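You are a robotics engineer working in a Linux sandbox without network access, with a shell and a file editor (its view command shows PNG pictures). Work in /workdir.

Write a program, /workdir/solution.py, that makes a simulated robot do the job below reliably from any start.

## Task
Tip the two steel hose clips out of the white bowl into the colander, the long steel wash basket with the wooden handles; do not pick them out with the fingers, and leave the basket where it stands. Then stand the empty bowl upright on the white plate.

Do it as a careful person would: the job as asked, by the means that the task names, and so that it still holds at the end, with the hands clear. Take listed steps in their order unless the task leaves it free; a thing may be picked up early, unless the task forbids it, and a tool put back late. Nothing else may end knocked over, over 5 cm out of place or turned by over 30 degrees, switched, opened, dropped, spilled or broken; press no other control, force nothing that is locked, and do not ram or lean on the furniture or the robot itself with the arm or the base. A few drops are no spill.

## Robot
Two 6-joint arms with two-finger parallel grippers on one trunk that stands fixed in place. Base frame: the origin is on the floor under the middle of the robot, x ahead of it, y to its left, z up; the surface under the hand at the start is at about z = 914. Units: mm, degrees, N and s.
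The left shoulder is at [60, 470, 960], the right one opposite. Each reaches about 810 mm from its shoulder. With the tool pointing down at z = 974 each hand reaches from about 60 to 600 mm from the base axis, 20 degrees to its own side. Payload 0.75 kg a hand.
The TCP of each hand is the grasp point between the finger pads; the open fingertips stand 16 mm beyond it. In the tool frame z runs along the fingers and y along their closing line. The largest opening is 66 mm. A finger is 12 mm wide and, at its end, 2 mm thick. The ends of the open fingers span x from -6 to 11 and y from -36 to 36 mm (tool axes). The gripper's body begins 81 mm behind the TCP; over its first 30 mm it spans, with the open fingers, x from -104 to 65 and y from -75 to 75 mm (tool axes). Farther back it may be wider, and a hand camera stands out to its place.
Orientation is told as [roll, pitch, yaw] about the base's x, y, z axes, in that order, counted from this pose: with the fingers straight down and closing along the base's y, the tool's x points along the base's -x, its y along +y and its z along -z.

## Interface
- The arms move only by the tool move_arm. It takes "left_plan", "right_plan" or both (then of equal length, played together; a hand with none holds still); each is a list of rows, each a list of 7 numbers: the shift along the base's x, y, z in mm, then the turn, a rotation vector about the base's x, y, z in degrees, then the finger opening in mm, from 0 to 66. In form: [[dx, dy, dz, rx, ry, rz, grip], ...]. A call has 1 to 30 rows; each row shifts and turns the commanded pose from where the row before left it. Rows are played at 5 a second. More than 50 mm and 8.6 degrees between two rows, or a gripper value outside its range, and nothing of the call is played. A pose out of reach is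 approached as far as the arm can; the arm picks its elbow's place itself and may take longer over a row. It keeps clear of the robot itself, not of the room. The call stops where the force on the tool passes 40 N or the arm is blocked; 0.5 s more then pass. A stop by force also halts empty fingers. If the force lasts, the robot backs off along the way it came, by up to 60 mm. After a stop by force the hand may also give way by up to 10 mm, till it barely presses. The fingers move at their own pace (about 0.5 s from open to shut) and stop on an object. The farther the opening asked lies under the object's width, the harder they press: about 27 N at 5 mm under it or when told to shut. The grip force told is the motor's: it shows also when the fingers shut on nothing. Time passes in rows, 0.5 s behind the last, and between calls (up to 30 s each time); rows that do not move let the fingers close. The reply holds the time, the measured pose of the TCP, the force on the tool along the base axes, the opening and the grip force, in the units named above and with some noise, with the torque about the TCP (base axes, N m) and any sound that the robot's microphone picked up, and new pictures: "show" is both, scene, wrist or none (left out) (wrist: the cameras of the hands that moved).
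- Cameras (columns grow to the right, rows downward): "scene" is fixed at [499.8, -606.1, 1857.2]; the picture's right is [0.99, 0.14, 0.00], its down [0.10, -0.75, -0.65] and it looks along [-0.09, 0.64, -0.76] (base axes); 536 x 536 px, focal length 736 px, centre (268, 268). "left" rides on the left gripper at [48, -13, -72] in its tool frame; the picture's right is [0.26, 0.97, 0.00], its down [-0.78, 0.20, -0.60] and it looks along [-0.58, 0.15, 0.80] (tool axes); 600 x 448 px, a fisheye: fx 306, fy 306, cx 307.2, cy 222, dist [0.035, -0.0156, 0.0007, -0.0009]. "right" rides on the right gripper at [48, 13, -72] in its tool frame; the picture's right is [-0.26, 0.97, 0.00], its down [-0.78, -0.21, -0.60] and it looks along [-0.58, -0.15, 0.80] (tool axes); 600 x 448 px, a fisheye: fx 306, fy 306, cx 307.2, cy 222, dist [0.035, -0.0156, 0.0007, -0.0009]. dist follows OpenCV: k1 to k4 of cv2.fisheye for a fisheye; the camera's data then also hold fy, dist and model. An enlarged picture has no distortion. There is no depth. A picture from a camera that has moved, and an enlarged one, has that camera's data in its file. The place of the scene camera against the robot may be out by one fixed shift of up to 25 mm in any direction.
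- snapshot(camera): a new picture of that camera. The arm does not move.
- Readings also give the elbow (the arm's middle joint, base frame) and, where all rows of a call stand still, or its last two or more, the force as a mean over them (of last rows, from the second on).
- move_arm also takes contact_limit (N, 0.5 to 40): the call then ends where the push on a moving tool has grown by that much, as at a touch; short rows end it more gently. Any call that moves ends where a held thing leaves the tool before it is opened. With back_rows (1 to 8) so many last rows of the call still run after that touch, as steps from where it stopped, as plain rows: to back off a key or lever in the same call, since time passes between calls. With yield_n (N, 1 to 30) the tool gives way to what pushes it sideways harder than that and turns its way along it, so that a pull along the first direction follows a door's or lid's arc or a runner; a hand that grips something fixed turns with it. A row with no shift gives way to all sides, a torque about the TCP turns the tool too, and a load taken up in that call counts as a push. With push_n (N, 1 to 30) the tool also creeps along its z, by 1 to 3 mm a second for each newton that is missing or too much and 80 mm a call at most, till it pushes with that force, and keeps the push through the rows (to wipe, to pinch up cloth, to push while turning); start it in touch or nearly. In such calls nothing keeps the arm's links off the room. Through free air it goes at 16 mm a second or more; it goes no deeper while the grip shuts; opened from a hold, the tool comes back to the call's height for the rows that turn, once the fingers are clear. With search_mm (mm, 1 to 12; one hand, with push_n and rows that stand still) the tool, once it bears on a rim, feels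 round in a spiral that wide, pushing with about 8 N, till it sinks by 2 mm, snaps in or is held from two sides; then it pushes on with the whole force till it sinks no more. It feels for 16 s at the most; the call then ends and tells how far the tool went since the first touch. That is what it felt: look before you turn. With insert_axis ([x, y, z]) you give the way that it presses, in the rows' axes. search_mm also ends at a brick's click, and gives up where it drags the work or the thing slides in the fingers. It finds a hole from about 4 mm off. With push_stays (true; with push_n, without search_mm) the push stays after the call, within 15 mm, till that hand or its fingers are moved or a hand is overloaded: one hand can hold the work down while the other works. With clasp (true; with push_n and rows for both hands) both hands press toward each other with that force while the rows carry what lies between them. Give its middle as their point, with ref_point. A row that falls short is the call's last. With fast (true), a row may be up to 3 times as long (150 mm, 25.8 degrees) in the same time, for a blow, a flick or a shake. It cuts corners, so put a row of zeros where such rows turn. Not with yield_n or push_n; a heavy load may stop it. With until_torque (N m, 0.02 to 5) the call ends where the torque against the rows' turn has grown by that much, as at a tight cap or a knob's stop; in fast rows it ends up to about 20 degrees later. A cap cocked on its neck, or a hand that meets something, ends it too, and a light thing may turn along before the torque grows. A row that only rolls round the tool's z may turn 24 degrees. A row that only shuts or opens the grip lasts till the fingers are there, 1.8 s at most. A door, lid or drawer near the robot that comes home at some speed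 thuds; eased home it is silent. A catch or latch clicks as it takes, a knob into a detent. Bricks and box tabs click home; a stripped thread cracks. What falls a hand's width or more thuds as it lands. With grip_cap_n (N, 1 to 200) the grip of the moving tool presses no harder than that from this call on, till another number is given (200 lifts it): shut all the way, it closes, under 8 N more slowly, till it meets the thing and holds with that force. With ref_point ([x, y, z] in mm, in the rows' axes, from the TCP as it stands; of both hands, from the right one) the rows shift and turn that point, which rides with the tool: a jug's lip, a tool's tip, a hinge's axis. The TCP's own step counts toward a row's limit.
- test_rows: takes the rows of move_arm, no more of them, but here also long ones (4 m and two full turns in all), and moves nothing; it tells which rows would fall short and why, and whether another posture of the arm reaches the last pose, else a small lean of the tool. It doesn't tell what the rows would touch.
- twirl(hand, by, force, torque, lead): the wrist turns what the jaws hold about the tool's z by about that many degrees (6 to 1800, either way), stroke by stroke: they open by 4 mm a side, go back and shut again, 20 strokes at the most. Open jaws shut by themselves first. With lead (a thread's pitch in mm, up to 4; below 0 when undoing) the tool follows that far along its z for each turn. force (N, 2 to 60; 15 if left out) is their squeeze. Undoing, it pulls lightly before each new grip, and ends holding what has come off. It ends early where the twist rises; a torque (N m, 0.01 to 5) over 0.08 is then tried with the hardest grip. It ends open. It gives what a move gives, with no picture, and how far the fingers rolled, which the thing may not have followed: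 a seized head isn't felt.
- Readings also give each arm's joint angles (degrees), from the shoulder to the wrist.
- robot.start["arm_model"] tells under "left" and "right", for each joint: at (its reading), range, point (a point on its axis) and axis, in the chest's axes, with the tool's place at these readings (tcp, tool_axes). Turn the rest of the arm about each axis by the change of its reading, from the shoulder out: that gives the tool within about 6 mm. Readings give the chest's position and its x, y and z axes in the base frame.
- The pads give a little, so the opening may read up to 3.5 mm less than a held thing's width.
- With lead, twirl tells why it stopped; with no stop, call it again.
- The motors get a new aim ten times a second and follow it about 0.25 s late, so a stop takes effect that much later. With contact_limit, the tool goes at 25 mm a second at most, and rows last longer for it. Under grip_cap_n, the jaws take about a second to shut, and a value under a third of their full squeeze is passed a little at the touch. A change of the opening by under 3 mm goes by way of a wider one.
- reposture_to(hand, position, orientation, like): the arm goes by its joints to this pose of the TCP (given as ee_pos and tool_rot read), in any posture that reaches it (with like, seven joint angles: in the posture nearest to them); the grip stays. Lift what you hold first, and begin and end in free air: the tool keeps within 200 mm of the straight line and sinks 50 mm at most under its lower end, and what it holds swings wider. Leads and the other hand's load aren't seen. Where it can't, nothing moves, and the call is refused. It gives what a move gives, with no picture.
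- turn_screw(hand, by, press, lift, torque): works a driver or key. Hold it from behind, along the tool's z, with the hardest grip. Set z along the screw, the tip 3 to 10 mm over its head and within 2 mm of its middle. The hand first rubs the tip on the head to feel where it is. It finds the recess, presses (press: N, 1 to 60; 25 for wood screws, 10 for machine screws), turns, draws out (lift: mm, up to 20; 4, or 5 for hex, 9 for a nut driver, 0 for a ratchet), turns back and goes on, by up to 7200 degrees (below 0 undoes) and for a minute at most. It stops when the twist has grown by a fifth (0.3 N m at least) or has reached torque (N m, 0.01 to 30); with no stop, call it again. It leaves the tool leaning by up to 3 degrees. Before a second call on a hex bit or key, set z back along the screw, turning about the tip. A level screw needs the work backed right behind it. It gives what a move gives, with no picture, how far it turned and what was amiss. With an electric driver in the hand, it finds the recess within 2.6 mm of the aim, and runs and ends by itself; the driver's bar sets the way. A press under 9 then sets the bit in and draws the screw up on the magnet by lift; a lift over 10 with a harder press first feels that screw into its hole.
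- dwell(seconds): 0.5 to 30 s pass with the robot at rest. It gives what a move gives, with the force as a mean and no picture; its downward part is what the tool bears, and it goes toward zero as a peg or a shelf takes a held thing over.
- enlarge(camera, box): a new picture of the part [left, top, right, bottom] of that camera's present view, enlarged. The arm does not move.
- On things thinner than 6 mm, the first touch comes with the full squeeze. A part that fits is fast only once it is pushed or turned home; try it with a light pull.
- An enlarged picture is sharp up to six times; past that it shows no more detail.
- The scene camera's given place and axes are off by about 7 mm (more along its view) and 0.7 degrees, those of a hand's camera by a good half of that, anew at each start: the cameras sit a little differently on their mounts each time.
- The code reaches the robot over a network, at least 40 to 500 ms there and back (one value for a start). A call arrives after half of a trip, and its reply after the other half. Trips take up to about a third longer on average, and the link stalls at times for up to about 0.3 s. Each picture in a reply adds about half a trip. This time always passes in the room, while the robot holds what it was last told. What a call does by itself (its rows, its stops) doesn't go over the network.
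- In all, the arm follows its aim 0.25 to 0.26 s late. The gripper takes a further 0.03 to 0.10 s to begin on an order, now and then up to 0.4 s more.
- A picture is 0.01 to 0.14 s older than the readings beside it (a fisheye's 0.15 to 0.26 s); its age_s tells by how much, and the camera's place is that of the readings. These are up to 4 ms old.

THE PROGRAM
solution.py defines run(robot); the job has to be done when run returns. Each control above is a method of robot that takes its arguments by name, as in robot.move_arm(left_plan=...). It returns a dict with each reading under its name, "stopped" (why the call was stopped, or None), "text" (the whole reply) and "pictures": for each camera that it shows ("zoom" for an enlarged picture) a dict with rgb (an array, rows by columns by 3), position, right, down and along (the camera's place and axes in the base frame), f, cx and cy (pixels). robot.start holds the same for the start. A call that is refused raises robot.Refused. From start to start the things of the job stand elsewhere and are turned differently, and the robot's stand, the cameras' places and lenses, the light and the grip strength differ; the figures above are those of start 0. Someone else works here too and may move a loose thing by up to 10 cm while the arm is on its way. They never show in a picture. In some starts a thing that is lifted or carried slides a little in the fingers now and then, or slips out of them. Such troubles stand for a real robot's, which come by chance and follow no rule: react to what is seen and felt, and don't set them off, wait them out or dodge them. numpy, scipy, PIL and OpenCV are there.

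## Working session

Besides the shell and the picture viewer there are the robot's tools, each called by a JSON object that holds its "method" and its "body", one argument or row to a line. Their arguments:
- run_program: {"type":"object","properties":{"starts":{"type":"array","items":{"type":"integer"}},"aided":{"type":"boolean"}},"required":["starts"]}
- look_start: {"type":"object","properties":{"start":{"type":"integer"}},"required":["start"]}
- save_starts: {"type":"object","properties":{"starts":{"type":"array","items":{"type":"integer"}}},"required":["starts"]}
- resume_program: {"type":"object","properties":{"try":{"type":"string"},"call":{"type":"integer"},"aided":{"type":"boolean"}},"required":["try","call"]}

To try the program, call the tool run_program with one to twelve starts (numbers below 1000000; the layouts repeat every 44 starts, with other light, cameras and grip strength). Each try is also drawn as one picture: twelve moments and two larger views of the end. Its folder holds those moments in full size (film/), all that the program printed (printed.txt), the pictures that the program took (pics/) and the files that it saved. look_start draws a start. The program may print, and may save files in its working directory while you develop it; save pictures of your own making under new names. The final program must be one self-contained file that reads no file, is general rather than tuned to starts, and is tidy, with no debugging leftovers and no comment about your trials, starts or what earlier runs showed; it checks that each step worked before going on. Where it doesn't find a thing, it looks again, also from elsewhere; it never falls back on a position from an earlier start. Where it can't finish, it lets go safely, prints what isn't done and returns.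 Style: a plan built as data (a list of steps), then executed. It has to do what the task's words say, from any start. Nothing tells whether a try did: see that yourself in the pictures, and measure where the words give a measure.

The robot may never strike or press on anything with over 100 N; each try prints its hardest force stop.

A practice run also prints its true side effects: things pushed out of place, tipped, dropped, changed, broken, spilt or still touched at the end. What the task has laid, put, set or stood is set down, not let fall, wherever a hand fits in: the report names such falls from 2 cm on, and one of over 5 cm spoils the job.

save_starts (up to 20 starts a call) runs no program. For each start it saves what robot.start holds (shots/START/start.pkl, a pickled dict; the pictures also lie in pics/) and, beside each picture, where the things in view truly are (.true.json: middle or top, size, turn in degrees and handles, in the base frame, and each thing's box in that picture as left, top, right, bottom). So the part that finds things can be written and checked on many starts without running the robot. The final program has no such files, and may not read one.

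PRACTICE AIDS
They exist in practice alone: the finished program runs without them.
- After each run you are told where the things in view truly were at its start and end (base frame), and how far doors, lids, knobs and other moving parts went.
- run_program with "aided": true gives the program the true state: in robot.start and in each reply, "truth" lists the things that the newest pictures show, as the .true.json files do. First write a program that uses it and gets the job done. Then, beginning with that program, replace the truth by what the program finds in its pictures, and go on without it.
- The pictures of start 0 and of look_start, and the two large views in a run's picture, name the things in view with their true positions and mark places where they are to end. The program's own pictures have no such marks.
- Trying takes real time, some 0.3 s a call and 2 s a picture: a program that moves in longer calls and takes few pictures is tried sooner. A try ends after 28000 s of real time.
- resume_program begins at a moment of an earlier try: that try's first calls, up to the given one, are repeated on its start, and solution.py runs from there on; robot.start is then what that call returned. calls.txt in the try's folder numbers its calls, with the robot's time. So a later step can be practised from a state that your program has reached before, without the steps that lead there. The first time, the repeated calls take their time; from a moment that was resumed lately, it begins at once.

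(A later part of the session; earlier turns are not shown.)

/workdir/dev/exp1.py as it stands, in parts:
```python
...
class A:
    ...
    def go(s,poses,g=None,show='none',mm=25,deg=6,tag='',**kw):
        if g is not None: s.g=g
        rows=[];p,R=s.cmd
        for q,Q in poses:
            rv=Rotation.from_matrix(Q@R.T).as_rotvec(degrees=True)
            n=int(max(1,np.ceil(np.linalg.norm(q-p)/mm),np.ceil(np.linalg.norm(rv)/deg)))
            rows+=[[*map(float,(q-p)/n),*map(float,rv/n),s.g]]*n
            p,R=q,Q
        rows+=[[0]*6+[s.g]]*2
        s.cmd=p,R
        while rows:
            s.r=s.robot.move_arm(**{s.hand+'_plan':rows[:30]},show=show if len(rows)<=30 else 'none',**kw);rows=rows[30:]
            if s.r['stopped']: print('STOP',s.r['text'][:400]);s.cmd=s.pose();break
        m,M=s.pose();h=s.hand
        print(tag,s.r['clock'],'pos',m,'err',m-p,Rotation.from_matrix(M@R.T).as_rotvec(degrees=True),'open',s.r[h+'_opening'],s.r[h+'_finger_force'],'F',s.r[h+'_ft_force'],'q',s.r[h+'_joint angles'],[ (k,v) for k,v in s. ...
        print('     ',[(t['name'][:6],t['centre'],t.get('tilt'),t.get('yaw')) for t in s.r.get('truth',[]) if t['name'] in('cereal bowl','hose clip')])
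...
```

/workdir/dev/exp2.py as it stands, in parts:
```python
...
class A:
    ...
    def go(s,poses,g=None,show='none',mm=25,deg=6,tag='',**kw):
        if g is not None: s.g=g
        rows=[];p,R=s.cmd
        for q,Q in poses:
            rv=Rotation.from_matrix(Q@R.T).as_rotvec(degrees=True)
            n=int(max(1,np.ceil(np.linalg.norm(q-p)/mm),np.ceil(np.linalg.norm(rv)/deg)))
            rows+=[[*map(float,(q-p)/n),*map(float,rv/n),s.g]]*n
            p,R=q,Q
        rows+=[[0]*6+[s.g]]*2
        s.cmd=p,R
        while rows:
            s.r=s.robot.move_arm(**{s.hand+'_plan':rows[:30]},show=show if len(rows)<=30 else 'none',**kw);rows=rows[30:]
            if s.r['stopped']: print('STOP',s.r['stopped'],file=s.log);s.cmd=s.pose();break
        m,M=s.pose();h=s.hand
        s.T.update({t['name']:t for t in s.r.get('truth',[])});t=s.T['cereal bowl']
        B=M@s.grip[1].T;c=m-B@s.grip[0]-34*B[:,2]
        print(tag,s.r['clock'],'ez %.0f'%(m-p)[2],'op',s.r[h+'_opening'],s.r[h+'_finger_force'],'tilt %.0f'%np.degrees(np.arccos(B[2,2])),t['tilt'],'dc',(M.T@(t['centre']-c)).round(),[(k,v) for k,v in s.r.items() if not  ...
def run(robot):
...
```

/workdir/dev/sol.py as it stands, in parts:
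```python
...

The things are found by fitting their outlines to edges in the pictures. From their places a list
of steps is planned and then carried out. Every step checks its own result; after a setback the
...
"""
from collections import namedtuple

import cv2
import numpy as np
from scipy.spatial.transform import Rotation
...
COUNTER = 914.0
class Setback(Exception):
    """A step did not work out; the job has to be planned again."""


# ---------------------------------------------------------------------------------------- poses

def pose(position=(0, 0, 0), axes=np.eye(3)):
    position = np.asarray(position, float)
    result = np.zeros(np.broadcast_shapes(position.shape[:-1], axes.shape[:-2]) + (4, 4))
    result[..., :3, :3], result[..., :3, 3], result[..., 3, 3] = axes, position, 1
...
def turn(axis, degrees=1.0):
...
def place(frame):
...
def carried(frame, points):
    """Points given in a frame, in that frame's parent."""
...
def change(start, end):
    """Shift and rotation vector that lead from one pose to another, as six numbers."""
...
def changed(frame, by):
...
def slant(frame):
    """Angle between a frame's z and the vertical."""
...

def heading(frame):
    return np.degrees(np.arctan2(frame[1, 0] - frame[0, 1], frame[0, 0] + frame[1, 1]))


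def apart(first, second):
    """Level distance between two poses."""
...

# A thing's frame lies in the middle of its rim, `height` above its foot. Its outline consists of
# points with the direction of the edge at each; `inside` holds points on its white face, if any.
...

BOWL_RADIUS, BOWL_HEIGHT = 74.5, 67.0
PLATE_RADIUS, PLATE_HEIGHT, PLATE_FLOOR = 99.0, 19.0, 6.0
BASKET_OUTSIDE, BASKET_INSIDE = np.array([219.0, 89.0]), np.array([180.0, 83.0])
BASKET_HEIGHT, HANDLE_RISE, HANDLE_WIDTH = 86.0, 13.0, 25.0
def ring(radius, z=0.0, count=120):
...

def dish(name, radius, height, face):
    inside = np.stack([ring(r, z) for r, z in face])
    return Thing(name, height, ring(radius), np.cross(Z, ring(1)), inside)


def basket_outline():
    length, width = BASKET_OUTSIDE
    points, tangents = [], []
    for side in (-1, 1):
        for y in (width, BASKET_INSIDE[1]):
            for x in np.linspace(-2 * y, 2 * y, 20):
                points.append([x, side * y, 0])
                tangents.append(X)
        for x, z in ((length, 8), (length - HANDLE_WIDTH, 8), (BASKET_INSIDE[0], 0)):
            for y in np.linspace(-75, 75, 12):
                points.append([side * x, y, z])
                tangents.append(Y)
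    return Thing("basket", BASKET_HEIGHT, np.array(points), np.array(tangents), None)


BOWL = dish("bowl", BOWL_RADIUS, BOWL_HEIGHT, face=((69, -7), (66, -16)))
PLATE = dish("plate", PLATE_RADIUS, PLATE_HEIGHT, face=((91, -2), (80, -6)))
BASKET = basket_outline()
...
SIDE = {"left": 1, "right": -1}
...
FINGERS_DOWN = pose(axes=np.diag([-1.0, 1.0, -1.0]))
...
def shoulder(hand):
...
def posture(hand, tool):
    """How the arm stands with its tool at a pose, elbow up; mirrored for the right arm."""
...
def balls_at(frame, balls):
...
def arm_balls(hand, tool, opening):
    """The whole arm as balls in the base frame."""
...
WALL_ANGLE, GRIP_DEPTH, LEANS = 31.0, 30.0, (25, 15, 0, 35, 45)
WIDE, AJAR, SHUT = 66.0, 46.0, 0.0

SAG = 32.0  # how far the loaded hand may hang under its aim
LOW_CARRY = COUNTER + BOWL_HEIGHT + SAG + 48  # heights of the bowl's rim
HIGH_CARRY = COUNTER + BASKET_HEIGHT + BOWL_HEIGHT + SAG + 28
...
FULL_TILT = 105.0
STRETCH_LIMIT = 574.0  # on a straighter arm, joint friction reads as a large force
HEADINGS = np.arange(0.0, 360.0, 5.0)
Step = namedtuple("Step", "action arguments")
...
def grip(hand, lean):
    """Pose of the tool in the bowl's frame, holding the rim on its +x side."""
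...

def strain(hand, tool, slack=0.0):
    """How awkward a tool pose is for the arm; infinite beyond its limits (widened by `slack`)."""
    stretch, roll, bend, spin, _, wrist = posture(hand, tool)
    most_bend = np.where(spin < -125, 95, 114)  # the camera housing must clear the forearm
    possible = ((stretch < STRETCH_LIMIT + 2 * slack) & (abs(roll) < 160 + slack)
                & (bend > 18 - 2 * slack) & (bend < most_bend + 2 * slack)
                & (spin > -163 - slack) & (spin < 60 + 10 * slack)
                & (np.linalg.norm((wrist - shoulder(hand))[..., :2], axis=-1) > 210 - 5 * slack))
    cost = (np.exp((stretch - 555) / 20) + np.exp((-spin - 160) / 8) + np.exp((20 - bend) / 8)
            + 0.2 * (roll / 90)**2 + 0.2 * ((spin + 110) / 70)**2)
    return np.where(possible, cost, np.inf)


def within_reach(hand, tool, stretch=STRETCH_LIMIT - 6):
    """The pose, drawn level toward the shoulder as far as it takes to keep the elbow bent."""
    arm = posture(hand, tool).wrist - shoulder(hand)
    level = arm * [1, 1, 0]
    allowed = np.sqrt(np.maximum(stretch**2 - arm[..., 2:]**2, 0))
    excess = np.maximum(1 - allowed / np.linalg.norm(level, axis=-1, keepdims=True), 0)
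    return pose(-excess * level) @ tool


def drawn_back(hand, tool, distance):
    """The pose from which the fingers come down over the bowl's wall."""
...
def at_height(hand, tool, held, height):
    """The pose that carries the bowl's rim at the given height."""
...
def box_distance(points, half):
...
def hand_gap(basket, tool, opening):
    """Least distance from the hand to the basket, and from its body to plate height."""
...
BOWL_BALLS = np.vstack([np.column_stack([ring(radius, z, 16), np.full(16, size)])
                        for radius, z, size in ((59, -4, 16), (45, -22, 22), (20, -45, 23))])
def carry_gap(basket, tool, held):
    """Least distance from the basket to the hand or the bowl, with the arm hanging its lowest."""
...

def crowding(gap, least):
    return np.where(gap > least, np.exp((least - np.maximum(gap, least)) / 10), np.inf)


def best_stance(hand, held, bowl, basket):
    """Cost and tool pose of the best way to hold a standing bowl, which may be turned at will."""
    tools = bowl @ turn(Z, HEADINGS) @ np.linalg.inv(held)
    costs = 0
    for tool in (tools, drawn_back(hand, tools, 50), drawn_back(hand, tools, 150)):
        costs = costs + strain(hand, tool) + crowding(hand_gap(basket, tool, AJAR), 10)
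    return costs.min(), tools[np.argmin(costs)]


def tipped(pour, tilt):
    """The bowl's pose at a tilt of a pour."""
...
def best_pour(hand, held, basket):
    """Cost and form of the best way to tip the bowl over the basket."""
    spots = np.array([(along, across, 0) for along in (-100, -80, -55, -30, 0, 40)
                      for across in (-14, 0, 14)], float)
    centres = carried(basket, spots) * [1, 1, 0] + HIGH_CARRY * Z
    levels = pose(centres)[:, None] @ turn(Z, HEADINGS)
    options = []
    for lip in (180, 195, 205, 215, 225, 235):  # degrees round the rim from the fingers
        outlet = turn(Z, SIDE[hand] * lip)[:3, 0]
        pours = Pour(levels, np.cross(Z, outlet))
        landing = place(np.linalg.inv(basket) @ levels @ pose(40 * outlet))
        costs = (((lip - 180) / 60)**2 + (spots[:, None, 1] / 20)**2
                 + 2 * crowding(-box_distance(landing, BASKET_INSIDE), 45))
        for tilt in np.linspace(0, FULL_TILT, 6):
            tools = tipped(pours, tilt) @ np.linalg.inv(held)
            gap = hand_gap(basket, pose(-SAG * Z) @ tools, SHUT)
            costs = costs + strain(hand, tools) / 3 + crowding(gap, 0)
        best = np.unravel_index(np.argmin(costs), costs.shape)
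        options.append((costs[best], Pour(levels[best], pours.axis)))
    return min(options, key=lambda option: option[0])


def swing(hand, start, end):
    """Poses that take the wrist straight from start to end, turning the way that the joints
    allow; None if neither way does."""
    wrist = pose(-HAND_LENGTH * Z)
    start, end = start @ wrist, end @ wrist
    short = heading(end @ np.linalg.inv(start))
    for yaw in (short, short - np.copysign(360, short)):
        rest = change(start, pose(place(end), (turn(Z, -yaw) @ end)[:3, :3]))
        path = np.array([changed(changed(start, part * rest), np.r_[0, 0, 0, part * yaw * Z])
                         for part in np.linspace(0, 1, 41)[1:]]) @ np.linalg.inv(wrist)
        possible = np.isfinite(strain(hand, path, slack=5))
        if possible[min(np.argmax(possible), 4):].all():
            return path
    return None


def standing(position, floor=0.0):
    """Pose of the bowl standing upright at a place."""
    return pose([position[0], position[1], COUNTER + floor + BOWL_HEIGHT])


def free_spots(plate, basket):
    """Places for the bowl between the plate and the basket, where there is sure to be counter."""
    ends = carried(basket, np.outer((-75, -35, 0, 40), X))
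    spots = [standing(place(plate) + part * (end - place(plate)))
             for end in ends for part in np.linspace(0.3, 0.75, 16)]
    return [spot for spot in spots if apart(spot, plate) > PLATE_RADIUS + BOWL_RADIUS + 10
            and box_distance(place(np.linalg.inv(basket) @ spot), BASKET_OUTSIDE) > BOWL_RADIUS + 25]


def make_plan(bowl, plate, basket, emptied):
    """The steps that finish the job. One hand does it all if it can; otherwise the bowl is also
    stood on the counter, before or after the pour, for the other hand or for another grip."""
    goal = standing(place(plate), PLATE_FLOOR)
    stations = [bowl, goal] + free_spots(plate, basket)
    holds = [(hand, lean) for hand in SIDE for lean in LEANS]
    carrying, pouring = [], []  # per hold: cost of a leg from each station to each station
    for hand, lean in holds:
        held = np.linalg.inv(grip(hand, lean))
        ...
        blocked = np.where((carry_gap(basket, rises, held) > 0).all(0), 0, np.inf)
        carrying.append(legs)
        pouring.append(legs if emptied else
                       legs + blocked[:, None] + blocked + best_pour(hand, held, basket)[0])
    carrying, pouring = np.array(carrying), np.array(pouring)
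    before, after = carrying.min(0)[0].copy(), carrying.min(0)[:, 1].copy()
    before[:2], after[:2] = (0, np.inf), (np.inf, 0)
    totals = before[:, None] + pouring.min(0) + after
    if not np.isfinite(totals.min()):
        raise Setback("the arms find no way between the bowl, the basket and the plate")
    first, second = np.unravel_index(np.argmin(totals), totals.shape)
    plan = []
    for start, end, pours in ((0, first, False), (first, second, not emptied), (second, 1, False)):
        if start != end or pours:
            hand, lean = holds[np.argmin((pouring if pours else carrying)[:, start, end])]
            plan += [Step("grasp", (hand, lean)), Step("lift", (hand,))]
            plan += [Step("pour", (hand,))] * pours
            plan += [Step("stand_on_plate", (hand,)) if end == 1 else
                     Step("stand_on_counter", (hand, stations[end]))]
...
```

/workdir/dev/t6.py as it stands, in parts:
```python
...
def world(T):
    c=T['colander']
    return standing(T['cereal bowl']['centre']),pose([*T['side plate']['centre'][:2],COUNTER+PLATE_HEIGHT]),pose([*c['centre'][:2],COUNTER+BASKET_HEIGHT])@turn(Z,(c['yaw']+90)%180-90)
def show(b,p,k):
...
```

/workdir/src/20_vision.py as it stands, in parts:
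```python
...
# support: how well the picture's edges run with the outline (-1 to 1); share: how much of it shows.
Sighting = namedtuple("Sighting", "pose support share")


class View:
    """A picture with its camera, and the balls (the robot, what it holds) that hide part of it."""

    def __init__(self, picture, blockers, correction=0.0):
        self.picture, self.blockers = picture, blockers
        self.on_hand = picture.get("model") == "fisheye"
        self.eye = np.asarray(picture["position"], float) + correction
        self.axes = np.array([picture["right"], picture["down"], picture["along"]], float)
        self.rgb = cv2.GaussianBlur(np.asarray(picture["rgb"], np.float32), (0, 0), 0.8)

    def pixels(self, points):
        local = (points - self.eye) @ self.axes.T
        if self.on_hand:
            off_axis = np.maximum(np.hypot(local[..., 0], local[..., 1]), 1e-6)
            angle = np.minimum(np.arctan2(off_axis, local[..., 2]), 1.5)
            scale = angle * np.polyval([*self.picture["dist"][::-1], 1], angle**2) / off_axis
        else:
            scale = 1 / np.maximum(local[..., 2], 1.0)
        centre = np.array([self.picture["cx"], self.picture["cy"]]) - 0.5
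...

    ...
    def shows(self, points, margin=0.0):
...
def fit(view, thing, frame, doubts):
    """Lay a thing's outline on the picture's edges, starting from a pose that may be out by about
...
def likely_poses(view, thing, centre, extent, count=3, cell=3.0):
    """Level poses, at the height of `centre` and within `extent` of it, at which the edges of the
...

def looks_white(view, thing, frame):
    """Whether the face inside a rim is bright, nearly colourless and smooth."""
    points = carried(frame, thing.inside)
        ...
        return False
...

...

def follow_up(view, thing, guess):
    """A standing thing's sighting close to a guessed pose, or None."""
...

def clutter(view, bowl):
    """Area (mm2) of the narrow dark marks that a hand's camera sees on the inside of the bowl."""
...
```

```bash
cd /workdir && python - <<'E'
p='src/10_geometry.py';s=open(p).read()
s=s.replace('''from collections import namedtuple

import cv2''','''from collections import namedtuple
from dataclasses import dataclass

import cv2''')
s=s.replace('''    """A step did not work out; the job has to be planned again."""

''','''    """A step did not work out; the job has to be planned again."""


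def require(condition, problem):
    if not condition:
        raise Setback(problem)

''')
s=s.replace('''def heading(frame):''','''def righting(frame):
    """The least turn that makes a frame's z vertical."""
    axis = np.cross(frame[:3, 2], Z)
    return turn(axis / (np.linalg.norm(axis) + 1e-12), slant(frame))


def heading(frame):''')
a=s.index("# A thing's frame lies");b=s.index("BOWL_RADIUS, BOWL_HEIGHT")
s=s[:a]+'''@dataclass(eq=False)
class Thing:
    """A thing's looks, in a frame that lies in the middle of its rim, `height` above its foot."""
    name: str
    height: float
    points: np.ndarray  # its outline
    tangents: np.ndarray  # the outline's direction at each point
    face: np.ndarray  # rows of points on its glaze or its wood


'''+s[b:]
s=s.replace('''def dish(name, radius, height, face):
    inside = np.stack([ring(r, z) for r, z in face])
    return Thing(name, height, ring(radius), np.cross(Z, ring(1)), inside)
''','''def dish(name, radius, height, face):
    return Thing(name, height, ring(radius), np.cross(Z, ring(1)), np.stack(face))
''')
s=s.replace('''    return Thing("basket", BASKET_HEIGHT, np.array(points), np.array(tangents), None)''','''    middle = length - HANDLE_WIDTH / 2
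    handles = [np.linspace((x, -70, 11), (x, 70, 11), 40) for x in (-middle, middle)]
    return Thing("basket", BASKET_HEIGHT, np.array(points), np.array(tangents), np.array(handles))''')
s=s.replace("face=((69, -7), (66, -16))","face=(ring(69, -7), ring(66, -16))").replace("face=((91, -2), (80, -6))","face=(ring(91, -2), ring(80, -6))")
open(p,'w').write(s)

p='src/20_vision.py';s=open(p).read()
s=s.replace('''    """A picture with its camera, and the balls (the robot, what it holds) that hide part of it."""

    def __init__(self, picture, blockers, correction=0.0):
        self.picture, self.blockers = picture, blockers
        self.on_hand = picture.get("model") == "fisheye"
''','''    """A picture with its camera, the balls (the robot, the bowl) that hide part of it and, for a
    hand's camera, the pose of that hand's tool."""

    def __init__(self, picture, blockers, tool=None, correction=0.0):
        self.picture, self.blockers, self.tool = picture, blockers, tool
        self.on_hand = tool is not None
''')
s=s.replace("        if self.on_hand:\n            off_axis","        if self.picture.get(\"model\") == \"fisheye\":\n            off_axis")
a=s.index("def looks_white");b=s.index("def clutter")
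s=s[:a]+'''def looks_right(view, thing, frame):
    """Whether a dish's face is bright, colourless and smooth, or the basket's handles are brown."""
    points = carried(frame, thing.face)
    shown = view.shows(points) & view.shows(np.roll(points, 2, 1))
    if not shown.any():
        return False
    colours = view.colours(view.pixels(points))
    grey = colours.mean(-1) + 5
    warmth = np.median(((colours[..., 0] - colours[..., 2]) / grey)[shown])
    grain = np.median((abs(grey - np.roll(grey, 2, 1)) / grey)[shown])
    if thing is BASKET:
        return warmth > 0.3 and grain < 0.13
    return abs(warmth) < 0.45 and grain < 0.06


def believable(view, thing, sighting):
    return (sighting.share > LEAST_SHARE and sighting.support > (0.25 if thing is BASKET else 0.65)
            and looks_right(view, thing, sighting.pose))


def grounded(view, thing, frame):
    """Where a thing stands, given the pose that fits its picture. A hand is turned a little from
    its readings, which shows as a slant of the thing; the scene camera is a poor judge of range."""
    if view.on_hand:
        return pose(place(view.tool)) @ righting(frame) @ pose(-place(view.tool)) @ frame
    sight = place(frame) - view.eye
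    return pose(sight * (COUNTER + thing.height - frame[2, 3]) / sight[2]) @ frame


def follow_up(view, thing, guess):
    """A standing thing's sighting close to a guessed pose, or None."""
    doubts = np.diag([6, 6, 0, 5 * view.on_hand, 5 * view.on_hand, 1.5 * (thing is BASKET)])
    doubts[2, :3] = (0.05 if view.on_hand else 0.03) * (view.eye - place(guess))
    sighting = fit(view, thing, guess, doubts[doubts.any(1)])
    stands = grounded(view, thing, sighting.pose)
    height = (stands if view.on_hand else sighting.pose)[2, 3] - COUNTER - thing.height
    if view.on_hand:
        fitting = abs(height) < 25 and apart(stands, guess) < 70 and slant(sighting.pose) < 18
    else:
        fitting = abs(height) < 60 and apart(stands, guess) < 20
    return sighting if fitting and believable(view, thing, sighting) else None


def held_pose(view, guess):
    """The bowl's pose in the frame of the hand that has it between its fingers, or None. It may
    have swung about the line on which they close."""
    for swung in (0, -15, 15, -30, 30, -45, 45):
        frame = view.tool @ turn(Y, swung) @ guess
        sighting = fit(view, BOWL, frame, np.diag([8.0, 8, 8, 5, 5, 5]))
        if sighting.share > LEAST_SHARE and sighting.support > 0.65:
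            held = np.linalg.inv(view.tool) @ sighting.pose
            x, y, _ = place(np.linalg.inv(held))
            return held @ turn(Z, np.degrees(np.arctan2(y, x)))
    return None


'''+s[b:]
s=s.replace('''Sighting = namedtuple("Sighting", "pose support share")
''','''Sighting = namedtuple("Sighting", "pose support share")
LEAST_SHARE = 0.3
''')
open(p,'w').write(s)

p='src/30_planning.py';s=open(p).read()
a=s.index("def strain");b=s.index("def within_reach")
s=s[:a]+'''def tightness(room, ease, give):
    """Cost of having so little room: slight with `ease` of it, steep once there is none, and
    infinite when more than `give` is lacking."""
    cost = np.exp(-np.maximum(room, 0) / ease) + 30 * (np.minimum(room, 0) / give)**2
    return np.where(room > -give, cost, np.inf)


def strain(hand, tool, slack=0.0):
    """How awkward a tool pose is for the arm; infinite beyond its limits (widened by `slack`)."""
    stretch, roll, bend, spin, _, wrist = posture(hand, tool)
    most_bend = np.interp(spin, (-130, -115), (92, 110))  # the camera housing meets the forearm
    span = np.linalg.norm((wrist - shoulder(hand))[..., :2], axis=-1)
    limits = ((STRETCH_LIMIT - stretch, 20, 10), (span - 215, 30, 30), (155 - abs(roll), 8, 5),
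              (bend - 20, 8, 6), (most_bend - bend, 6, 5), (spin + 160, 8, 5), (60 - spin, 8, 40))
    return (sum(tightness(room, ease, give * (1 + slack)) for room, ease, give in limits)
            + 0.2 * (roll / 90)**2 + 0.2 * ((spin + 110) / 70)**2)


'''+s[b:]
s=s.replace("STRETCH_LIMIT = 574.0","STRETCH_LIMIT = 568.0")
s=s.replace("def within_reach(hand, tool, stretch=STRETCH_LIMIT - 6):","def within_reach(hand, tool):").replace("np.maximum(stretch**2 - arm","np.maximum(STRETCH_LIMIT**2 - arm")
a=s.index("def crowding");b=s.index("def best_stance")
s=s[:a]+s[b:]
s=s.replace("crowding(hand_gap(basket, tool, AJAR), 10)","tightness(hand_gap(basket, tool, AJAR) - 12, 10, 10)")
s=s.replace("2 * crowding(-box_distance(landing, BASKET_INSIDE), 45))","2 * tightness(-box_distance(landing, BASKET_INSIDE) - 48, 10, 10))")
s=s.replace("crowding(gap, 0)","tightness(gap, 10, 10)")
s=s.replace("drawn_back(hand, tools, 150)","drawn_back(hand, tools, HOVER)")
s=s.replace("WIDE, AJAR, SHUT = 66.0, 46.0, 0.0\n","WIDE, AJAR, SHUT = 66.0, 46.0, 0.0\nHOVER, NEAR = 150.0, 75.0  # how far the hand is drawn back from its grip when it looks\n")
s=s.replace('''allow; None if neither way does."""''','''allow."""''').replace("slack=5))","slack=1))")
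s=s.replace('''            return path
    return None
''','''            return path
    raise Setback("the wrist cannot turn from here to there")


def carry_path(hand, start, end, held, basket):
    """Poses that take the upright bowl to above `end`, low except where the basket is in the way."""
    path = swing(hand, start, at_height(hand, end, held, LOW_CARRY))
    gaps = carry_gap(basket, at_height(hand, path, held, LOW_CARRY), held)
    inside = box_distance(place(np.linalg.inv(basket) @ path @ held), BASKET_OUTSIDE) < 0
    heights = np.interp(np.where(inside, 0, gaps), (15, 65), (HIGH_CARRY, LOW_CARRY))
    return at_height(hand, path, held, heights)
''')
s=s.replace('''def free_spots''','''def vantage(frame):
    """The hand, and its pose, that gets the easiest close look at a place."""
    options = []
    for hand in SIDE:
        grips = standing(place(frame)) @ turn(Z, HEADINGS) @ grip(hand, LEANS[0])
        tools = drawn_back(hand, grips, HOVER)
        costs = strain(hand, tools) + apart(tools, grips) / 20
        options.append((costs.min(), hand, tools[np.argmin(costs)]))
    return min(options, key=lambda option: option[0])[1:]


def free_spots''')
s=s.replace('''    if not np.isfinite(totals.min()):
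        raise Setback("the arms find no way between the bowl, the basket and the plate")
''','''    require(np.isfinite(totals.min()), "the arms find no way between bowl, basket and plate")
''')
open(p,'w').write(s)
E
cat > src/40_job.py <<'E'


# --------------------------------------------------------------------------------------- moving

BRISK, STEADY, SLOW, CREEP = 28.0, 18.0, 10.0, 3.0  # mm per row
MM_PER_DEGREE = 4.0
ROWS_PER_CALL = 30


def length(step):
    return max(np.linalg.norm(step[:3]), MM_PER_DEGREE * np.linalg.norm(step[3:]), 1e-6)


def paced(path, pace):
    """Poses at even intervals of at most `pace` along a path, without its first pose."""
    steps = [change(start, end) for start, end in zip(path, path[1:])]
    covered = np.cumsum([0] + [length(step) for step in steps])
    marks = np.linspace(0, covered[-1], int(np.ceil(covered[-1] / pace)) + 1)[1:-1]
    parts, legs = np.modf(np.interp(marks, covered, np.arange(len(path))))
    return [changed(path[leg], part * steps[leg])
            for leg, part in zip(legs.astype(int), parts)] + [path[-1]]


class Arm:
    """One arm with its last readings (`tool`, `opening`) and its last orders (`aim`, `grip`)."""

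    def __init__(self, robot, hand):
        self.robot, self.hand = robot, hand
        self.read(robot.start)
        self.aim = self.home = self.tool
        self.grip = WIDE

    def read(self, reply):
        rotation = Rotation.from_euler("xyz", reply[f"{self.hand}_tool_rot"], degrees=True)
        self.tool = pose(reply[f"{self.hand}_ee_pos"], rotation.as_matrix()) @ FINGERS_DOWN
        self.opening = reply[f"{self.hand}_opening"]

    def play(self, path, pace, **options):
        """Move along a path and come to rest. Returns why the arm stopped short, if it did."""
        poses = paced([self.aim, *path], pace) + [path[-1]] * 2
        for first in range(0, len(poses), ROWS_PER_CALL):
            part = [self.aim] + poses[first:first + ROWS_PER_CALL]
            rows = [change(start, end).tolist() + [self.grip] for start, end in zip(part, part[1:])]
            reply = self.robot.move_arm(**{f"{self.hand}_plan": rows}, show="none", **options)
            self.read(reply)
            self.aim = part[-1]
            if reply["stopped"] or length(change(self.tool, self.aim)) > 2 * SAG:
                self.aim = self.tool
                return reply["stopped"] or "it fell short of its aim"
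        return None

    def move(self, path, pace=BRISK, **options):
        stopped = self.play(path, pace, **options)
        require(not stopped, f"the {self.hand} arm did not arrive: {stopped}")

    def travel(self, tool):
        if length(change(self.aim, tool)) > 2:
            self.move(swing(self.hand, self.aim, tool))

    def set_grip(self, opening):
        self.grip = opening
        self.play([self.aim], SLOW)

    def allow_for_lag(self):
        """Count the next move from where the tool is, as its lag persists while it keeps its way."""
        self.aim = self.tool


# -------------------------------------------------------------------------------------- looking

WORK_AREA = ((500.0, 0.0), (300.0, 660.0))  # middle and half sizes of the counter in reach
NEARBY = (135.0, 135.0)  # how far a thing may be from where it was last seen
LOOKOUTS = ((300, 470, 0), (300, 400, -45), (330, 180, -25))  # x, y and yaw of the left hand


class Eyes:
    """The cameras, and the places at which they last saw the things."""

    def __init__(self, robot, arms):
        self.robot, self.arms = robot, arms
        self.places = {}
        self.correction = np.zeros(3)  # of the scene camera's place

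    def view(self, camera, thing, picture=None):
        """A camera's view, in which a thing is to be looked for."""
        picture = picture or self.robot.snapshot(camera=camera)["pictures"][camera]
        blockers = [arm_balls(hand, arm.tool, arm.opening) for hand, arm in self.arms.items()]
        if thing is not BOWL and BOWL in self.places:
            blockers.append(balls_at(self.places[BOWL], BOWL_BALLS + [0, 0, 0, 6]))
        if camera in self.arms:
            return View(picture, np.vstack(blockers), tool=self.arms[camera].tool)
        return View(picture, np.vstack(blockers), correction=self.correction)

    def close_up(self, view, thing, frame):
        pixels = view.pixels(carried(frame, thing.points))
        corners = np.clip([pixels.min(0) - 14, pixels.max(0) + 14], 0, view.rgb.shape[1::-1])
        reply = self.robot.enlarge(camera="scene", box=corners.astype(int).ravel().tolist())
        return self.view("scene", thing, reply["pictures"]["zoom"])

    def seek(self, thing, view, around=None, extent=NEARBY):
        """Look for a standing thing, by default near its last place, and note where it is."""
        x, y = around or place(self.places[thing])[:2]
        for guess in likely_poses(view, thing, np.array([x, y, COUNTER + thing.height]), extent):
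            if view.shows(carried(guess, thing.points)).mean() > LEAST_SHARE:
                sharp = view if view.on_hand or thing is BASKET else self.close_up(view, thing, guess)
                sighting = follow_up(sharp, thing, guess)
                if sighting:
                    self.places[thing] = grounded(view, thing, sighting.pose)
                    return sighting
        return None

    def survey(self):
        """Find all three things afresh: from above, else with the hands' cameras."""
        self.places = {}
        for camera in self.viewpoints():
            picture = self.robot.snapshot(camera=camera)["pictures"][camera]
            for thing in (BOWL, PLATE, BASKET):
                if thing not in self.places:
                    self.seek(thing, self.view(camera, thing, picture), *WORK_AREA)
            missing = [thing.name for thing in (BOWL, PLATE, BASKET) if thing not in self.places]
            if not missing:
                return
        raise Setback(f"no upright {' or '.join(missing)} is to be seen")

    def viewpoints(self):
        """Cameras to look through, each brought to a new place before it is named."""
        yield "scene"
        for hand, arm in self.arms.items():
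            for x, y, yaw in LOOKOUTS:
                position = (x, SIDE[hand] * y, place(arm.home)[2])
                arm.travel(pose(position) @ turn(Z, SIDE[hand] * yaw) @ FINGERS_DOWN)
                yield hand
            yield "scene"
            arm.travel(arm.home)

    def track(self, thing, *cameras):
        """Look at a thing again and return how far it has moved. It is taken to have stayed only
        if its place is hidden from all these cameras."""
        before, in_sight = self.places[thing], False
        for camera in cameras:
            view = self.view(camera, thing)
            if self.seek(thing, view):
                turned = (heading(self.places[thing]) - heading(before) + 90) % 180 - 90
                return apart(before, self.places[thing]) + 2 * abs(turned) * (thing is BASKET)
            in_sight |= view.shows(carried(before, thing.points), margin=10).mean() > 0.6
        require(not in_sight, f"the {thing.name} is no longer where it was")
        return 0.0


# -------------------------------------------------------------------------------------- the job

ROUNDS = 8
MOST_POURS = 3
ON_PLATE = 25.0  # how far the bowl may stand from the plate's middle
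CLIP_MARKS = 120.0  # least area of dark marks that means a clip is in the bowl


class Job:
    """What is known of the job's state, and the steps that plans are made of."""

    def __init__(self, robot):
        self.robot = robot
        self.arms = {hand: Arm(robot, hand) for hand in SIDE}
        self.eyes = Eyes(robot, self.arms)
        self.calibrated = self.emptied = False
        self.pours = 0
        self.held = None  # the bowl's pose in the tool frame

    def execute(self, plan):
        for step in plan:
            getattr(self, step.action)(*step.arguments)

    def fresh_start(self):
        """The steps that free the hands from wherever they are and take stock."""
        plan = []
        for hand in SIDE:
            if self.holds(hand):
                plan += [Step("put_aside", (hand,)), Step("release", (hand,))]
            plan += [Step("park", (hand,))]
        return plan + [Step("survey", ())] + [Step("calibrate", ())] * (not self.calibrated)

    def remaining(self):
        """The steps that are still to be done."""
        if self.emptied and self.on_plate():
            return []
        return make_plan(*(self.eyes.places[thing] for thing in (BOWL, PLATE, BASKET)), self.emptied)

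    def on_plate(self):
        places = self.eyes.places
        return BOWL in places and PLATE in places and apart(places[BOWL], places[PLATE]) < ON_PLATE

    def holds(self, hand):
        return self.arms[hand].grip == SHUT and self.arms[hand].opening > 1.5

    def stance(self, hand, bowl):
        cost, tool = best_stance(hand, self.held, bowl, self.eyes.places[BASKET])
        require(np.isfinite(cost), f"the {hand} hand cannot hold the bowl upright at that place")
        return tool

    def sight_bowl(self, hand):
        """Look down at the standing bowl; returns its shift and whether anything lies in it."""
        before, view = self.eyes.places[BOWL], self.eyes.view(hand, BOWL)
        sighting = self.eyes.seek(BOWL, view)
        require(sighting, f"the {hand} hand does not see the bowl standing under it")
        return place(self.eyes.places[BOWL]) - place(before), clutter(view, sighting.pose) > CLIP_MARKS

    def check_hold(self, hand):
        """See how the bowl sits in the fingers; returns whether anything lies in it."""
        require(self.holds(hand), "the bowl is not in the fingers")
        view = self.eyes.view(hand, BOWL)
        held = held_pose(view, self.held)
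        if held is not None:
            self.held = held
        self.eyes.places[BOWL] = view.tool @ self.held
        require(place(np.linalg.inv(self.held))[2] < -5, "the bowl is sliding out of the fingers")
        return clutter(view, view.tool @ self.held) > CLIP_MARKS

    def hold_level(self, hand, height, drift=0.0):
        """Bring the held bowl upright, with its rim at a height."""
        arm = self.arms[hand]
        bowl = arm.aim @ self.held
        goal = pose(place(bowl) * [1, 1, 0] + height * Z + drift, (righting(bowl) @ bowl)[:3, :3])
        path = [changed(bowl, part * change(bowl, goal)) for part in np.linspace(0.1, 1, 10)]
        arm.move(within_reach(hand, path @ np.linalg.inv(self.held)), STEADY)

    def carry(self, hand, tool):
        arm = self.arms[hand]
        arm.move(carry_path(hand, arm.aim, tool, self.held, self.eyes.places[BASKET]), STEADY)
        self.check_hold(hand)

    def touch_down(self, hand, tool):
        """Lower the bowl till it bears; returns whether it does so at the height of `tool`."""
        arm = self.arms[hand]
        arm.move([pose(25 * Z) @ tool], SLOW)
        for _ in range(3):
            arm.allow_for_lag()
            touched = arm.play([pose(-22 * Z) @ tool], CREEP, contact_limit=3)
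            require(self.holds(hand), "the bowl is not in the fingers")
            if place(arm.tool)[2] < place(tool)[2] + 12:
                return bool(touched)
        return False

    # The steps of a plan.

    def survey(self):
        self.eyes.survey()

    def calibrate(self):
        """Correct the scene camera's place by where a hand sees the bowl from close by."""
        eyes = self.eyes
        for _ in range(2):
            hand, tool = vantage(eyes.places[BOWL])
            self.reach(hand, tool)
            if np.linalg.norm(self.sight_bowl(hand)[0]) < 60:
                break
        bowl = eyes.places[BOWL]
        sighting = eyes.seek(BOWL, eyes.view("scene", BOWL))
        if not sighting or sighting.share < 0.6:
            self.park(hand)
            sighting = eyes.seek(BOWL, eyes.view("scene", BOWL)) or sighting
        require(sighting, "the scene camera does not see the bowl")
        eyes.correction += place(bowl) - place(sighting.pose)
        shift = pose((place(bowl) - place(eyes.places[BOWL])) * [1, 1, 0])
        eyes.places = {thing: shift @ frame for thing, frame in eyes.places.items()}
        self.calibrated = True

    def reach(self, hand, tool):
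        """Bring an open hand to a pose above the things, with the other hand out of its way."""
        self.park("left" if hand == "right" else "right")
        self.arms[hand].grip = WIDE
        self.arms[hand].travel(tool)

    def grasp(self, hand, lean):
        arm, eyes = self.arms[hand], self.eyes
        self.held = np.linalg.inv(grip(hand, lean))
        self.reach(hand, drawn_back(hand, self.stance(hand, eyes.places[BOWL]), HOVER))
        require(np.linalg.norm(self.sight_bowl(hand)[0]) < 30, "the bowl has moved")
        require(eyes.track(BASKET, "scene") < 40, "the basket has moved")
        tool = self.stance(hand, eyes.places[BOWL])
        arm.travel(drawn_back(hand, tool, NEAR))
        shift, _ = self.sight_bowl(hand)
        require(np.linalg.norm(shift) < 15, "the bowl has moved")
        tool = pose(shift) @ tool
        arm.grip = AJAR
        arm.allow_for_lag()
        arm.move([drawn_back(hand, tool, 50), tool], SLOW, contact_limit=15)
        between = held_pose(eyes.view(hand, BOWL), self.held)
        require(between is not None
                and np.linalg.norm(place(np.linalg.inv(between)) - place(grip(hand, lean))) < 14,
                "the bowl's wall is not between the fingers")
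        arm.set_grip(SHUT)
        self.check_hold(hand)
        require(arm.opening < 17, "something besides the bowl's wall is between the fingers")

    def lift(self, hand):
        """Raise the bowl a little, and away from the basket if that stands close."""
        basket = self.eyes.places[BASKET]
        local = place(np.linalg.inv(basket) @ self.eyes.places[BOWL])
        gap = box_distance(local, BASKET_OUTSIDE) - BOWL_RADIUS
        away = np.sign(local[1]) * basket[:3, 1] * (abs(local[1]) > BASKET_OUTSIDE[1])
        self.hold_level(hand, LOW_CARRY, np.clip(35 - gap, 0, 20) * away)
        self.check_hold(hand)

    def pour(self, hand):
        arm, eyes = self.arms[hand], self.eyes
        eyes.track(BASKET, "scene")
        for _ in range(3):
            cost, pour = best_pour(hand, self.held, eyes.places[BASKET])
            require(np.isfinite(cost), f"the {hand} hand cannot tip the bowl over the basket")
            self.carry(hand, pour.level @ np.linalg.inv(self.held))
            if eyes.track(BASKET, "scene") < 18:
                break
        else:
            raise Setback("the basket's place is not certain")
        most = FULL_TILT + 8 * self.pours
        self.pours += 1
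        for start, end, pace in ((0, 50, STEADY), (50, most, SLOW), (most, most, SLOW)):
            bowls = np.array([tipped(pour, tilt) for tilt in np.linspace(start, end, 11)])
            arm.move(within_reach(hand, bowls @ np.linalg.inv(self.held)), pace)
            self.check_hold(hand)
        self.hold_level(hand, HIGH_CARRY)
        self.emptied = not self.check_hold(hand)
        require(self.emptied, "something is still in the bowl")

    def stand_on_plate(self, hand):
        eyes = self.eyes
        eyes.track(PLATE, "scene")
        for _ in range(3):
            tool = self.stance(hand, standing(place(eyes.places[PLATE]), PLATE_FLOOR))
            self.carry(hand, pose(-80 * (tool @ self.held)[:3, 0]) @ tool)  # the plate in view
            if eyes.track(PLATE, hand, "scene") > 40:
                continue
            tool = self.stance(hand, standing(place(eyes.places[PLATE]), PLATE_FLOOR))
            self.carry(hand, tool)
            tool = self.stance(hand, standing(place(eyes.places[PLATE]), PLATE_FLOOR))
            bears = self.touch_down(hand, tool)
            self.check_hold(hand)
            eyes.track(PLATE, "scene")
            if bears and self.on_plate():
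                return
            self.hold_level(hand, LOW_CARRY)
        raise Setback("the bowl does not come to stand on the plate")

    def stand_on_counter(self, hand, spot):
        self.carry(hand, self.stance(hand, spot))
        require(self.touch_down(hand, self.stance(hand, spot)), "the bowl does not reach the counter")

    def put_aside(self, hand):
        """Stand the bowl on the nearest free spot, to take it up anew."""
        eyes = self.eyes
        bowl = self.arms[hand].tool @ self.held
        if place(bowl)[2] < COUNTER + BOWL_HEIGHT + 15:
            return
        self.hold_level(hand, max(place(bowl)[2], LOW_CARRY))
        spots = free_spots(eyes.places[PLATE], eyes.places[BASKET])
        spots.append(standing(place(eyes.places[PLATE]), PLATE_FLOOR))
        self.stand_on_counter(hand, min(spots, key=lambda spot: apart(spot, bowl) / 50 + best_stance(
            hand, self.held, spot, eyes.places[BASKET])[0]))

    def release(self, hand):
        arm = self.arms[hand]
        self.eyes.places[BOWL] = standing(place(arm.tool @ self.held))
        arm.set_grip(AJAR)
        tool = arm.aim
        arm.move([drawn_back(hand, tool, NEAR)], STEADY)
        arm.grip = WIDE
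        arm.move([drawn_back(hand, tool, HOVER)])
        if self.sight_bowl(hand)[1]:
            self.emptied = False

    def park(self, hand):
        arm = self.arms[hand]
        low = COUNTER + 175 - place(arm.aim)[2]
        if low > 10:
            arm.set_grip(AJAR)
            arm.move([drawn_back(hand, arm.aim, low)], STEADY)
        arm.grip = WIDE
        arm.travel(arm.home)


def run(robot):
    job = Job(robot)
    for _ in range(ROUNDS):
        try:
            job.execute(job.fresh_start())
            plan = job.remaining()
            if not plan:
                print("Done: the clips are tipped into the basket and the bowl stands on the plate.")
                return
            job.execute(plan)
        except (Setback, robot.Refused) as setback:
            print(f"Setback: {setback}")
    print("Not done")
E
cat > dev/tail.py <<'E'


# ---- development logging
_run = run
def run(robot):
    import time, pickle
    np.set_printoptions(precision=0, suppress=True, linewidth=250)
    log = open('log.txt', 'w'); G = globals(); S = {'T': {}, 'n': 0, 'clock': 0}
    def L(*a): print(*a, file=log, flush=True)
    G['print'] = (lambda P: (lambda *a, **k: (P(*a, **k), k or P('PRINT', *a, file=log, flush=True))))(print)
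    def note(r):
        for t in r.get('truth', []) or []: S['T'][t['name']] = t
        S['clock'] = r.get('clock', S['clock'])
    note(robot.start)
    class Proxy:
        start, Refused = robot.start, robot.Refused
        def __getattr__(self, name):
            def call(**kw):
                r = getattr(robot, name)(**kw); note(r); S['n'] += 1
                if name == 'move_arm':
                    h = 'left' if 'left_plan' in kw else 'right'; S['r'] = r
                    if r['stopped'] or r.get('heard'): L('   !', S['n'], r['stopped'], r.get('heard'))
                return r
            return call
    N = {BOWL: 'cereal bowl', PLATE: 'side plate', BASKET: 'colander'}
    def wrap(owner, name, after=None, before=None):
        f = owner[name] if isinstance(owner, dict) else getattr(owner, name)
        def g(*a, **k):
            if before: before(*a, **k)
            r = f(*a, **k)
            if after: after(r, *a, **k)
            return r
        owner.__setitem__(name, g) if isinstance(owner, dict) else setattr(owner, name, g)
    def played(r, arm, path, *a, **k):
        q = posture(arm.hand, arm.tool); t = S['T'].get('cereal bowl')
        L('  mv', S['n'], arm.hand[0], place(arm.tool), 'e', change(path[-1], arm.tool)[:3], 'q', np.array(q[:4]), 'F %.0f' % np.linalg.norm(S['r'][arm.hand + '_ft_force']), 'op', arm.opening, *(['B', np.array(t['centre']), t['tilt']] if t else []))
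    wrap(Arm, 'play', played)
    def fitted(r, view, thing, *a): S['fit'] = r
    wrap(G, 'fit', fitted)
    def followed(r, view, thing, guess):
        s = S['fit']; g = grounded(view, thing, s.pose); t = S['T'].get(N[thing])
        L('  see', S['n'], thing.name, 'wrist' if view.on_hand else 'scene', 'OK' if r else 'no', place(g), 'z %.0f sl %.0f sup %.2f sh %.2f' % (s.pose[2, 3] - COUNTER - thing.height, slant(s.pose), s.support, s.share), looks_right(view, thing, s.pose), *(['err', place(g)[:2] - t['centre'][:2]] if t else []), *(['yaw %.1f' % heading(g)] if thing is BASKET else []))
    wrap(G, 'follow_up', followed)
    def heldp(r, view, guess):
        L('  held', S['n'], None if r is None else (place(np.linalg.inv(r)), change(guess, r)[3:], 'tilt %.0f' % slant(view.tool @ r)), 'sup %.2f sh %.2f' % S['fit'][1:])
    wrap(G, 'held_pose', heldp)
    wrap(G, 'clutter', lambda r, *a: L('  clutter', S['n'], round(r)))
    wrap(G, 'make_plan', lambda r, *a: L('PLAN', [(s.action, *[x if not isinstance(x, np.ndarray) else place(x) for x in s.arguments]) for s in r]))
    for n in 'survey calibrate grasp lift pour stand_on_plate stand_on_counter put_aside release'.split():
        wrap(Job, n, before=lambda *a, n=n: L(n.upper(), S['clock']))
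    t0 = time.time()
    _run(Proxy())
    L('END', S['clock'], 'real %.0f' % (time.time() - t0))
E
cat > build.sh <<'E'
#!/bin/bash
# usage: build.sh [dev|final]
cd /workdir; python - <<'P'
import glob
open('dev/sol.py','w').write("\n\n\n".join(open(f).read().strip("\n") for f in sorted(glob.glob('src/[0-9]*.py')))+"\n")
P
[ "$1" = dev ] && cat dev/sol.py dev/tail.py > solution.py
[ "$1" = final ] && cp dev/sol.py solution.py
true
E
./build.sh dev; cd dev; python t6.py
```

```text
0  | l25 446/-31/35/-77 POUR c2.1 at [-100.    0.] lip 225 dir 27 d 559 spin -128 plate 335/-43/69/-14
1  | r35 569/0/38/-134 POUR c1.8 at [-55.  14.] lip 155 dir -67 d 484 spin -138 ->[527.  33.] | l25 490/-23/37/-90 plate 380/-40/37/-60
2  | l25 446/-31/35/-77 POUR c2.8 at [-100.    0.] lip 235 dir 30 d 567 spin -115 plate 319/-41/71/-11
3  | l25 387/-40/36/-60 POUR c1.7 at [-100.    0.] lip 225 dir 26 d 548 spin -128 plate 324/-41/73/-9
4  | l25 387/-40/36/-60 POUR c1.2 at [-100.    0.] lip 225 dir 20 d 524 spin -121 plate 318/-41/72/-9
5  | l25 402/-41/39/-58 POUR c2.3 at [-100.    0.] lip 225 dir 31 d 560 spin -127 plate 323/-43/69/-14
6  | l25 417/-39/38/-62 POUR c1.8 at [-100.    0.] lip 225 dir 25 d 552 spin -128 plate 316/-39/75/-6
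7  | l25 387/-40/36/-60 POUR c1.5 at [-100.    0.] lip 225 dir 14 d 550 spin -134 plate 313/-41/73/-9
8  | l25 366/-44/39/-51 POUR c1.3 at [-100.    0.] lip 225 dir 19 d 532 spin -123 plate 297/-37/79/-1
9  | l25 387/-40/36/-60 POUR c1.2 at [-100.    0.] lip 225 dir 20 d 524 spin -121 plate 310/-39/75/-6
10  | l25 366/-44/39/-51 POUR c1.4 at [-100.    0.] lip 225 dir 13 d 542 spin -128 plate 288/-36/81/1
11  | r25 508/-5/35/-118 POUR c1.7 at [ 0. 14.] lip 145 dir -59 d 444 spin -140 ->[449.  20.] | l25 450/-30/35/-78 plate 340/-45/62/-22
12  | l25 417/-39/38/-62 POUR c1.8 at [-100.    0.] lip 225 dir 25 d 552 spin -128 plate 326/-41/73/-9
13  | l25 387/-40/36/-60 POUR c1.6 at [-100.    0.] lip 225 dir 23 d 549 spin -128 plate 325/-40/73/-9
14  | l25 417/-39/38/-62 POUR c4.6 at [-100.   14.] lip 235 dir 30 d 566 spin -112 plate 327/-43/67/-16
15  | l25 422/-36/36/-67 POUR c4.7 at [-100.   14.] lip 235 dir 32 d 563 spin -110 plate 332/-44/64/-20
16  | l25 387/-40/36/-60 POUR c1.6 at [-100.    0.] lip 225 dir 22 d 546 spin -127 plate 323/-40/74/-7
17  | r25 511/3/35/-129 POUR c1.4 at [-80.  14.] lip 145 dir -40 d 456 spin -137 ->[486.  18.] | l25 473/-25/35/-85 plate 347/-46/57/-28
18  | l25 417/-39/38/-62 POUR c1.8 at [-100.    0.] lip 225 dir 25 d 552 spin -128 plate 330/-43/67/-17
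19  | l25 387/-40/36/-60 POUR c1.2 at [-100.    0.] lip 225 dir 19 d 521 spin -120 plate 299/-37/78/-2
84.20864367485046
```

{"method": "run_program", "body": {
  "starts": [0,1],
  "aided": true
}}

```text
start 0: the program ran to its end; ended at 261 s after 123 calls; force stops 0; side effects: none; picture: runs/008_start0/film.png
truly, at the start (base frame, mm): cereal bowl middle [520.0, 100.0, 948.0], turned -90.0 degrees; colander middle [478.0, -89.0, 963.0], turned 178.0 degrees; hose clip middle [518.0, 87.0, 930.0], turned -89.0 degrees; hose clip middle [522.0, 113.0, 930.0], turned -89.0 degrees; plate top [414.0, 357.0, 920.0], turned 166.0 degrees; side plate middle [414.0, 357.0, 924.0], turned 166.0 degrees; wood screw middle [645.0, -550.0, 968.0], slid to 0.0 (shut 0.0, open 24.0); sponge middle [635.0, 410.0, 930.0]; timber cleat middle [645.0, -550.0, 933.0], turned -90.0 degrees
truly, at the end (base frame, mm): cereal bowl middle [401.0, 349.0, 954.0], turned -106.0 degrees; colander middle [478.0, -89.0, 963.0], turned 178.0 degrees; hose clip middle [451.0, -93.0, 923.0], turned -84.0 degrees; hose clip middle [444.0, -67.0, 923.0], turned -84.0 degrees; plate top [414.0, 357.0, 920.0], turned 166.0 degrees; side plate middle [414.0, 357.0, 924.0], turned 166.0 degrees; wood screw middle [645.0, -550.0, 968.0], slid to 0.0 (shut 0.0, open 24.0); sponge middle [635.0, 410.0, 930.0]; timber cleat middle [645.0, -550.0, 933.0], turned -90.0 degrees
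truly, parts that move: wood screw slides from 0 (shut) to 24 (open) mm: 0 at the start, 0 to 0 on the way, 0 at the end; cloth drawer slides from 0 (shut) to 380 (open) mm: 0 at the start, 0 to 0 on the way, 0 at the end; tool drawer slides from 0 (shut) to 380 (open) mm: 0 at the start, 0 to 0 on the way, 0 at the end; dishwasher start button slides from 0 (shut) to 3 (open) mm: -0 at the start, -0 to -0 on the way, -0 at the end
Setback: something is still in the bowl
Setback: something is still in the bowl
Done: the clips are tipped into the basket and the bowl stands on the plate.

start 1: the program ran to its end; ended at 256 s after 134 calls; force stops 0; side effects: none; picture: runs/008_start1/film.png
truly, at the start (base frame, mm): cereal bowl middle [620.0, 0.0, 948.0], turned -90.0 degrees; colander middle [594.0, -239.0, 963.0], turned -163.0 degrees; hose clip middle [618.0, -13.0, 930.0], turned -89.0 degrees; hose clip middle [622.0, 13.0, 930.0], turned -89.0 degrees; plate top [531.0, 274.0, 920.0], turned -101.0 degrees; side plate middle [531.0, 274.0, 924.0], turned -101.0 degrees
truly, at the end (base frame, mm): cereal bowl middle [620.0, 0.0, 948.0], turned -90.0 degrees; colander middle [594.0, -239.0, 963.0], turned -163.0 degrees; hose clip middle [618.0, -13.0, 930.0], turned -89.0 degrees; hose clip middle [622.0, 13.0, 930.0], turned -89.0 degrees; plate top [531.0, 274.0, 920.0], turned -101.0 degrees; cloth drawer middle [612.0, 154.0, 759.0], slid to 0.0 (shut 0.0, open 380.0); side plate middle [531.0, 274.0, 924.0], turned -101.0 degrees; sponge middle [735.0, 310.0, 930.0]; tool drawer middle [611.0, -324.0, 759.0], slid to 0.0 (shut 0.0, open 380.0); measuring jug middle [950.0, -160.0, 986.0], turned -70.0 degrees
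truly, parts that move: cloth drawer slides from 0 (shut) to 380 (open) mm: 0 at the start, 0 to 0 on the way, 0 at the end; tool drawer slides from 0 (shut) to 380 (open) mm: 0 at the start, 0 to 0 on the way, 0 at the end
Setback: the right arm did not arrive: stopped in row 2 (right hand): the force on the tool changed by as much as was asked; the commanded pose now lies on the row's line, as far along as the tool got
Setback: the right arm did not arrive: stopped in row 7 (right hand): the force on the tool changed by as much as was asked; the commanded pose now lies on the row's line, as far along as the tool got
Setback: the right arm did not arrive: stopped in row 6 (right hand): the force on the tool changed by as much as was asked; the commanded pose now lies on the row's line, as far along as the tool got
Setback: the right arm did not arrive: stopped in row 6 (right hand): the force on the tool changed by as much as was asked; the commanded pose now lies on the row's line, as far along as the tool got
Setback: the right arm did not arrive: stopped in row 9 (right hand): the force on the tool changed by as much as was asked; the commanded pose now lies on the row's line, as far along as the tool got
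Setback: the right arm did not arrive: stopped in row 8 (right hand): the force on the tool changed by as much as was asked; the commanded pose now lies on the row's line, as far along as the tool got
Setback: the right arm did not arrive: stopped in row 7 (right hand): the force on the tool changed by as much as was asked; the commanded pose now lies on the row's line, as far along as the tool got
Setback: the right arm did not arrive: stopped in row 8 (right hand): the force on the tool changed by as much as was asked; the commanded pose now lies on the row's line, as far along as the tool got
Not done
```

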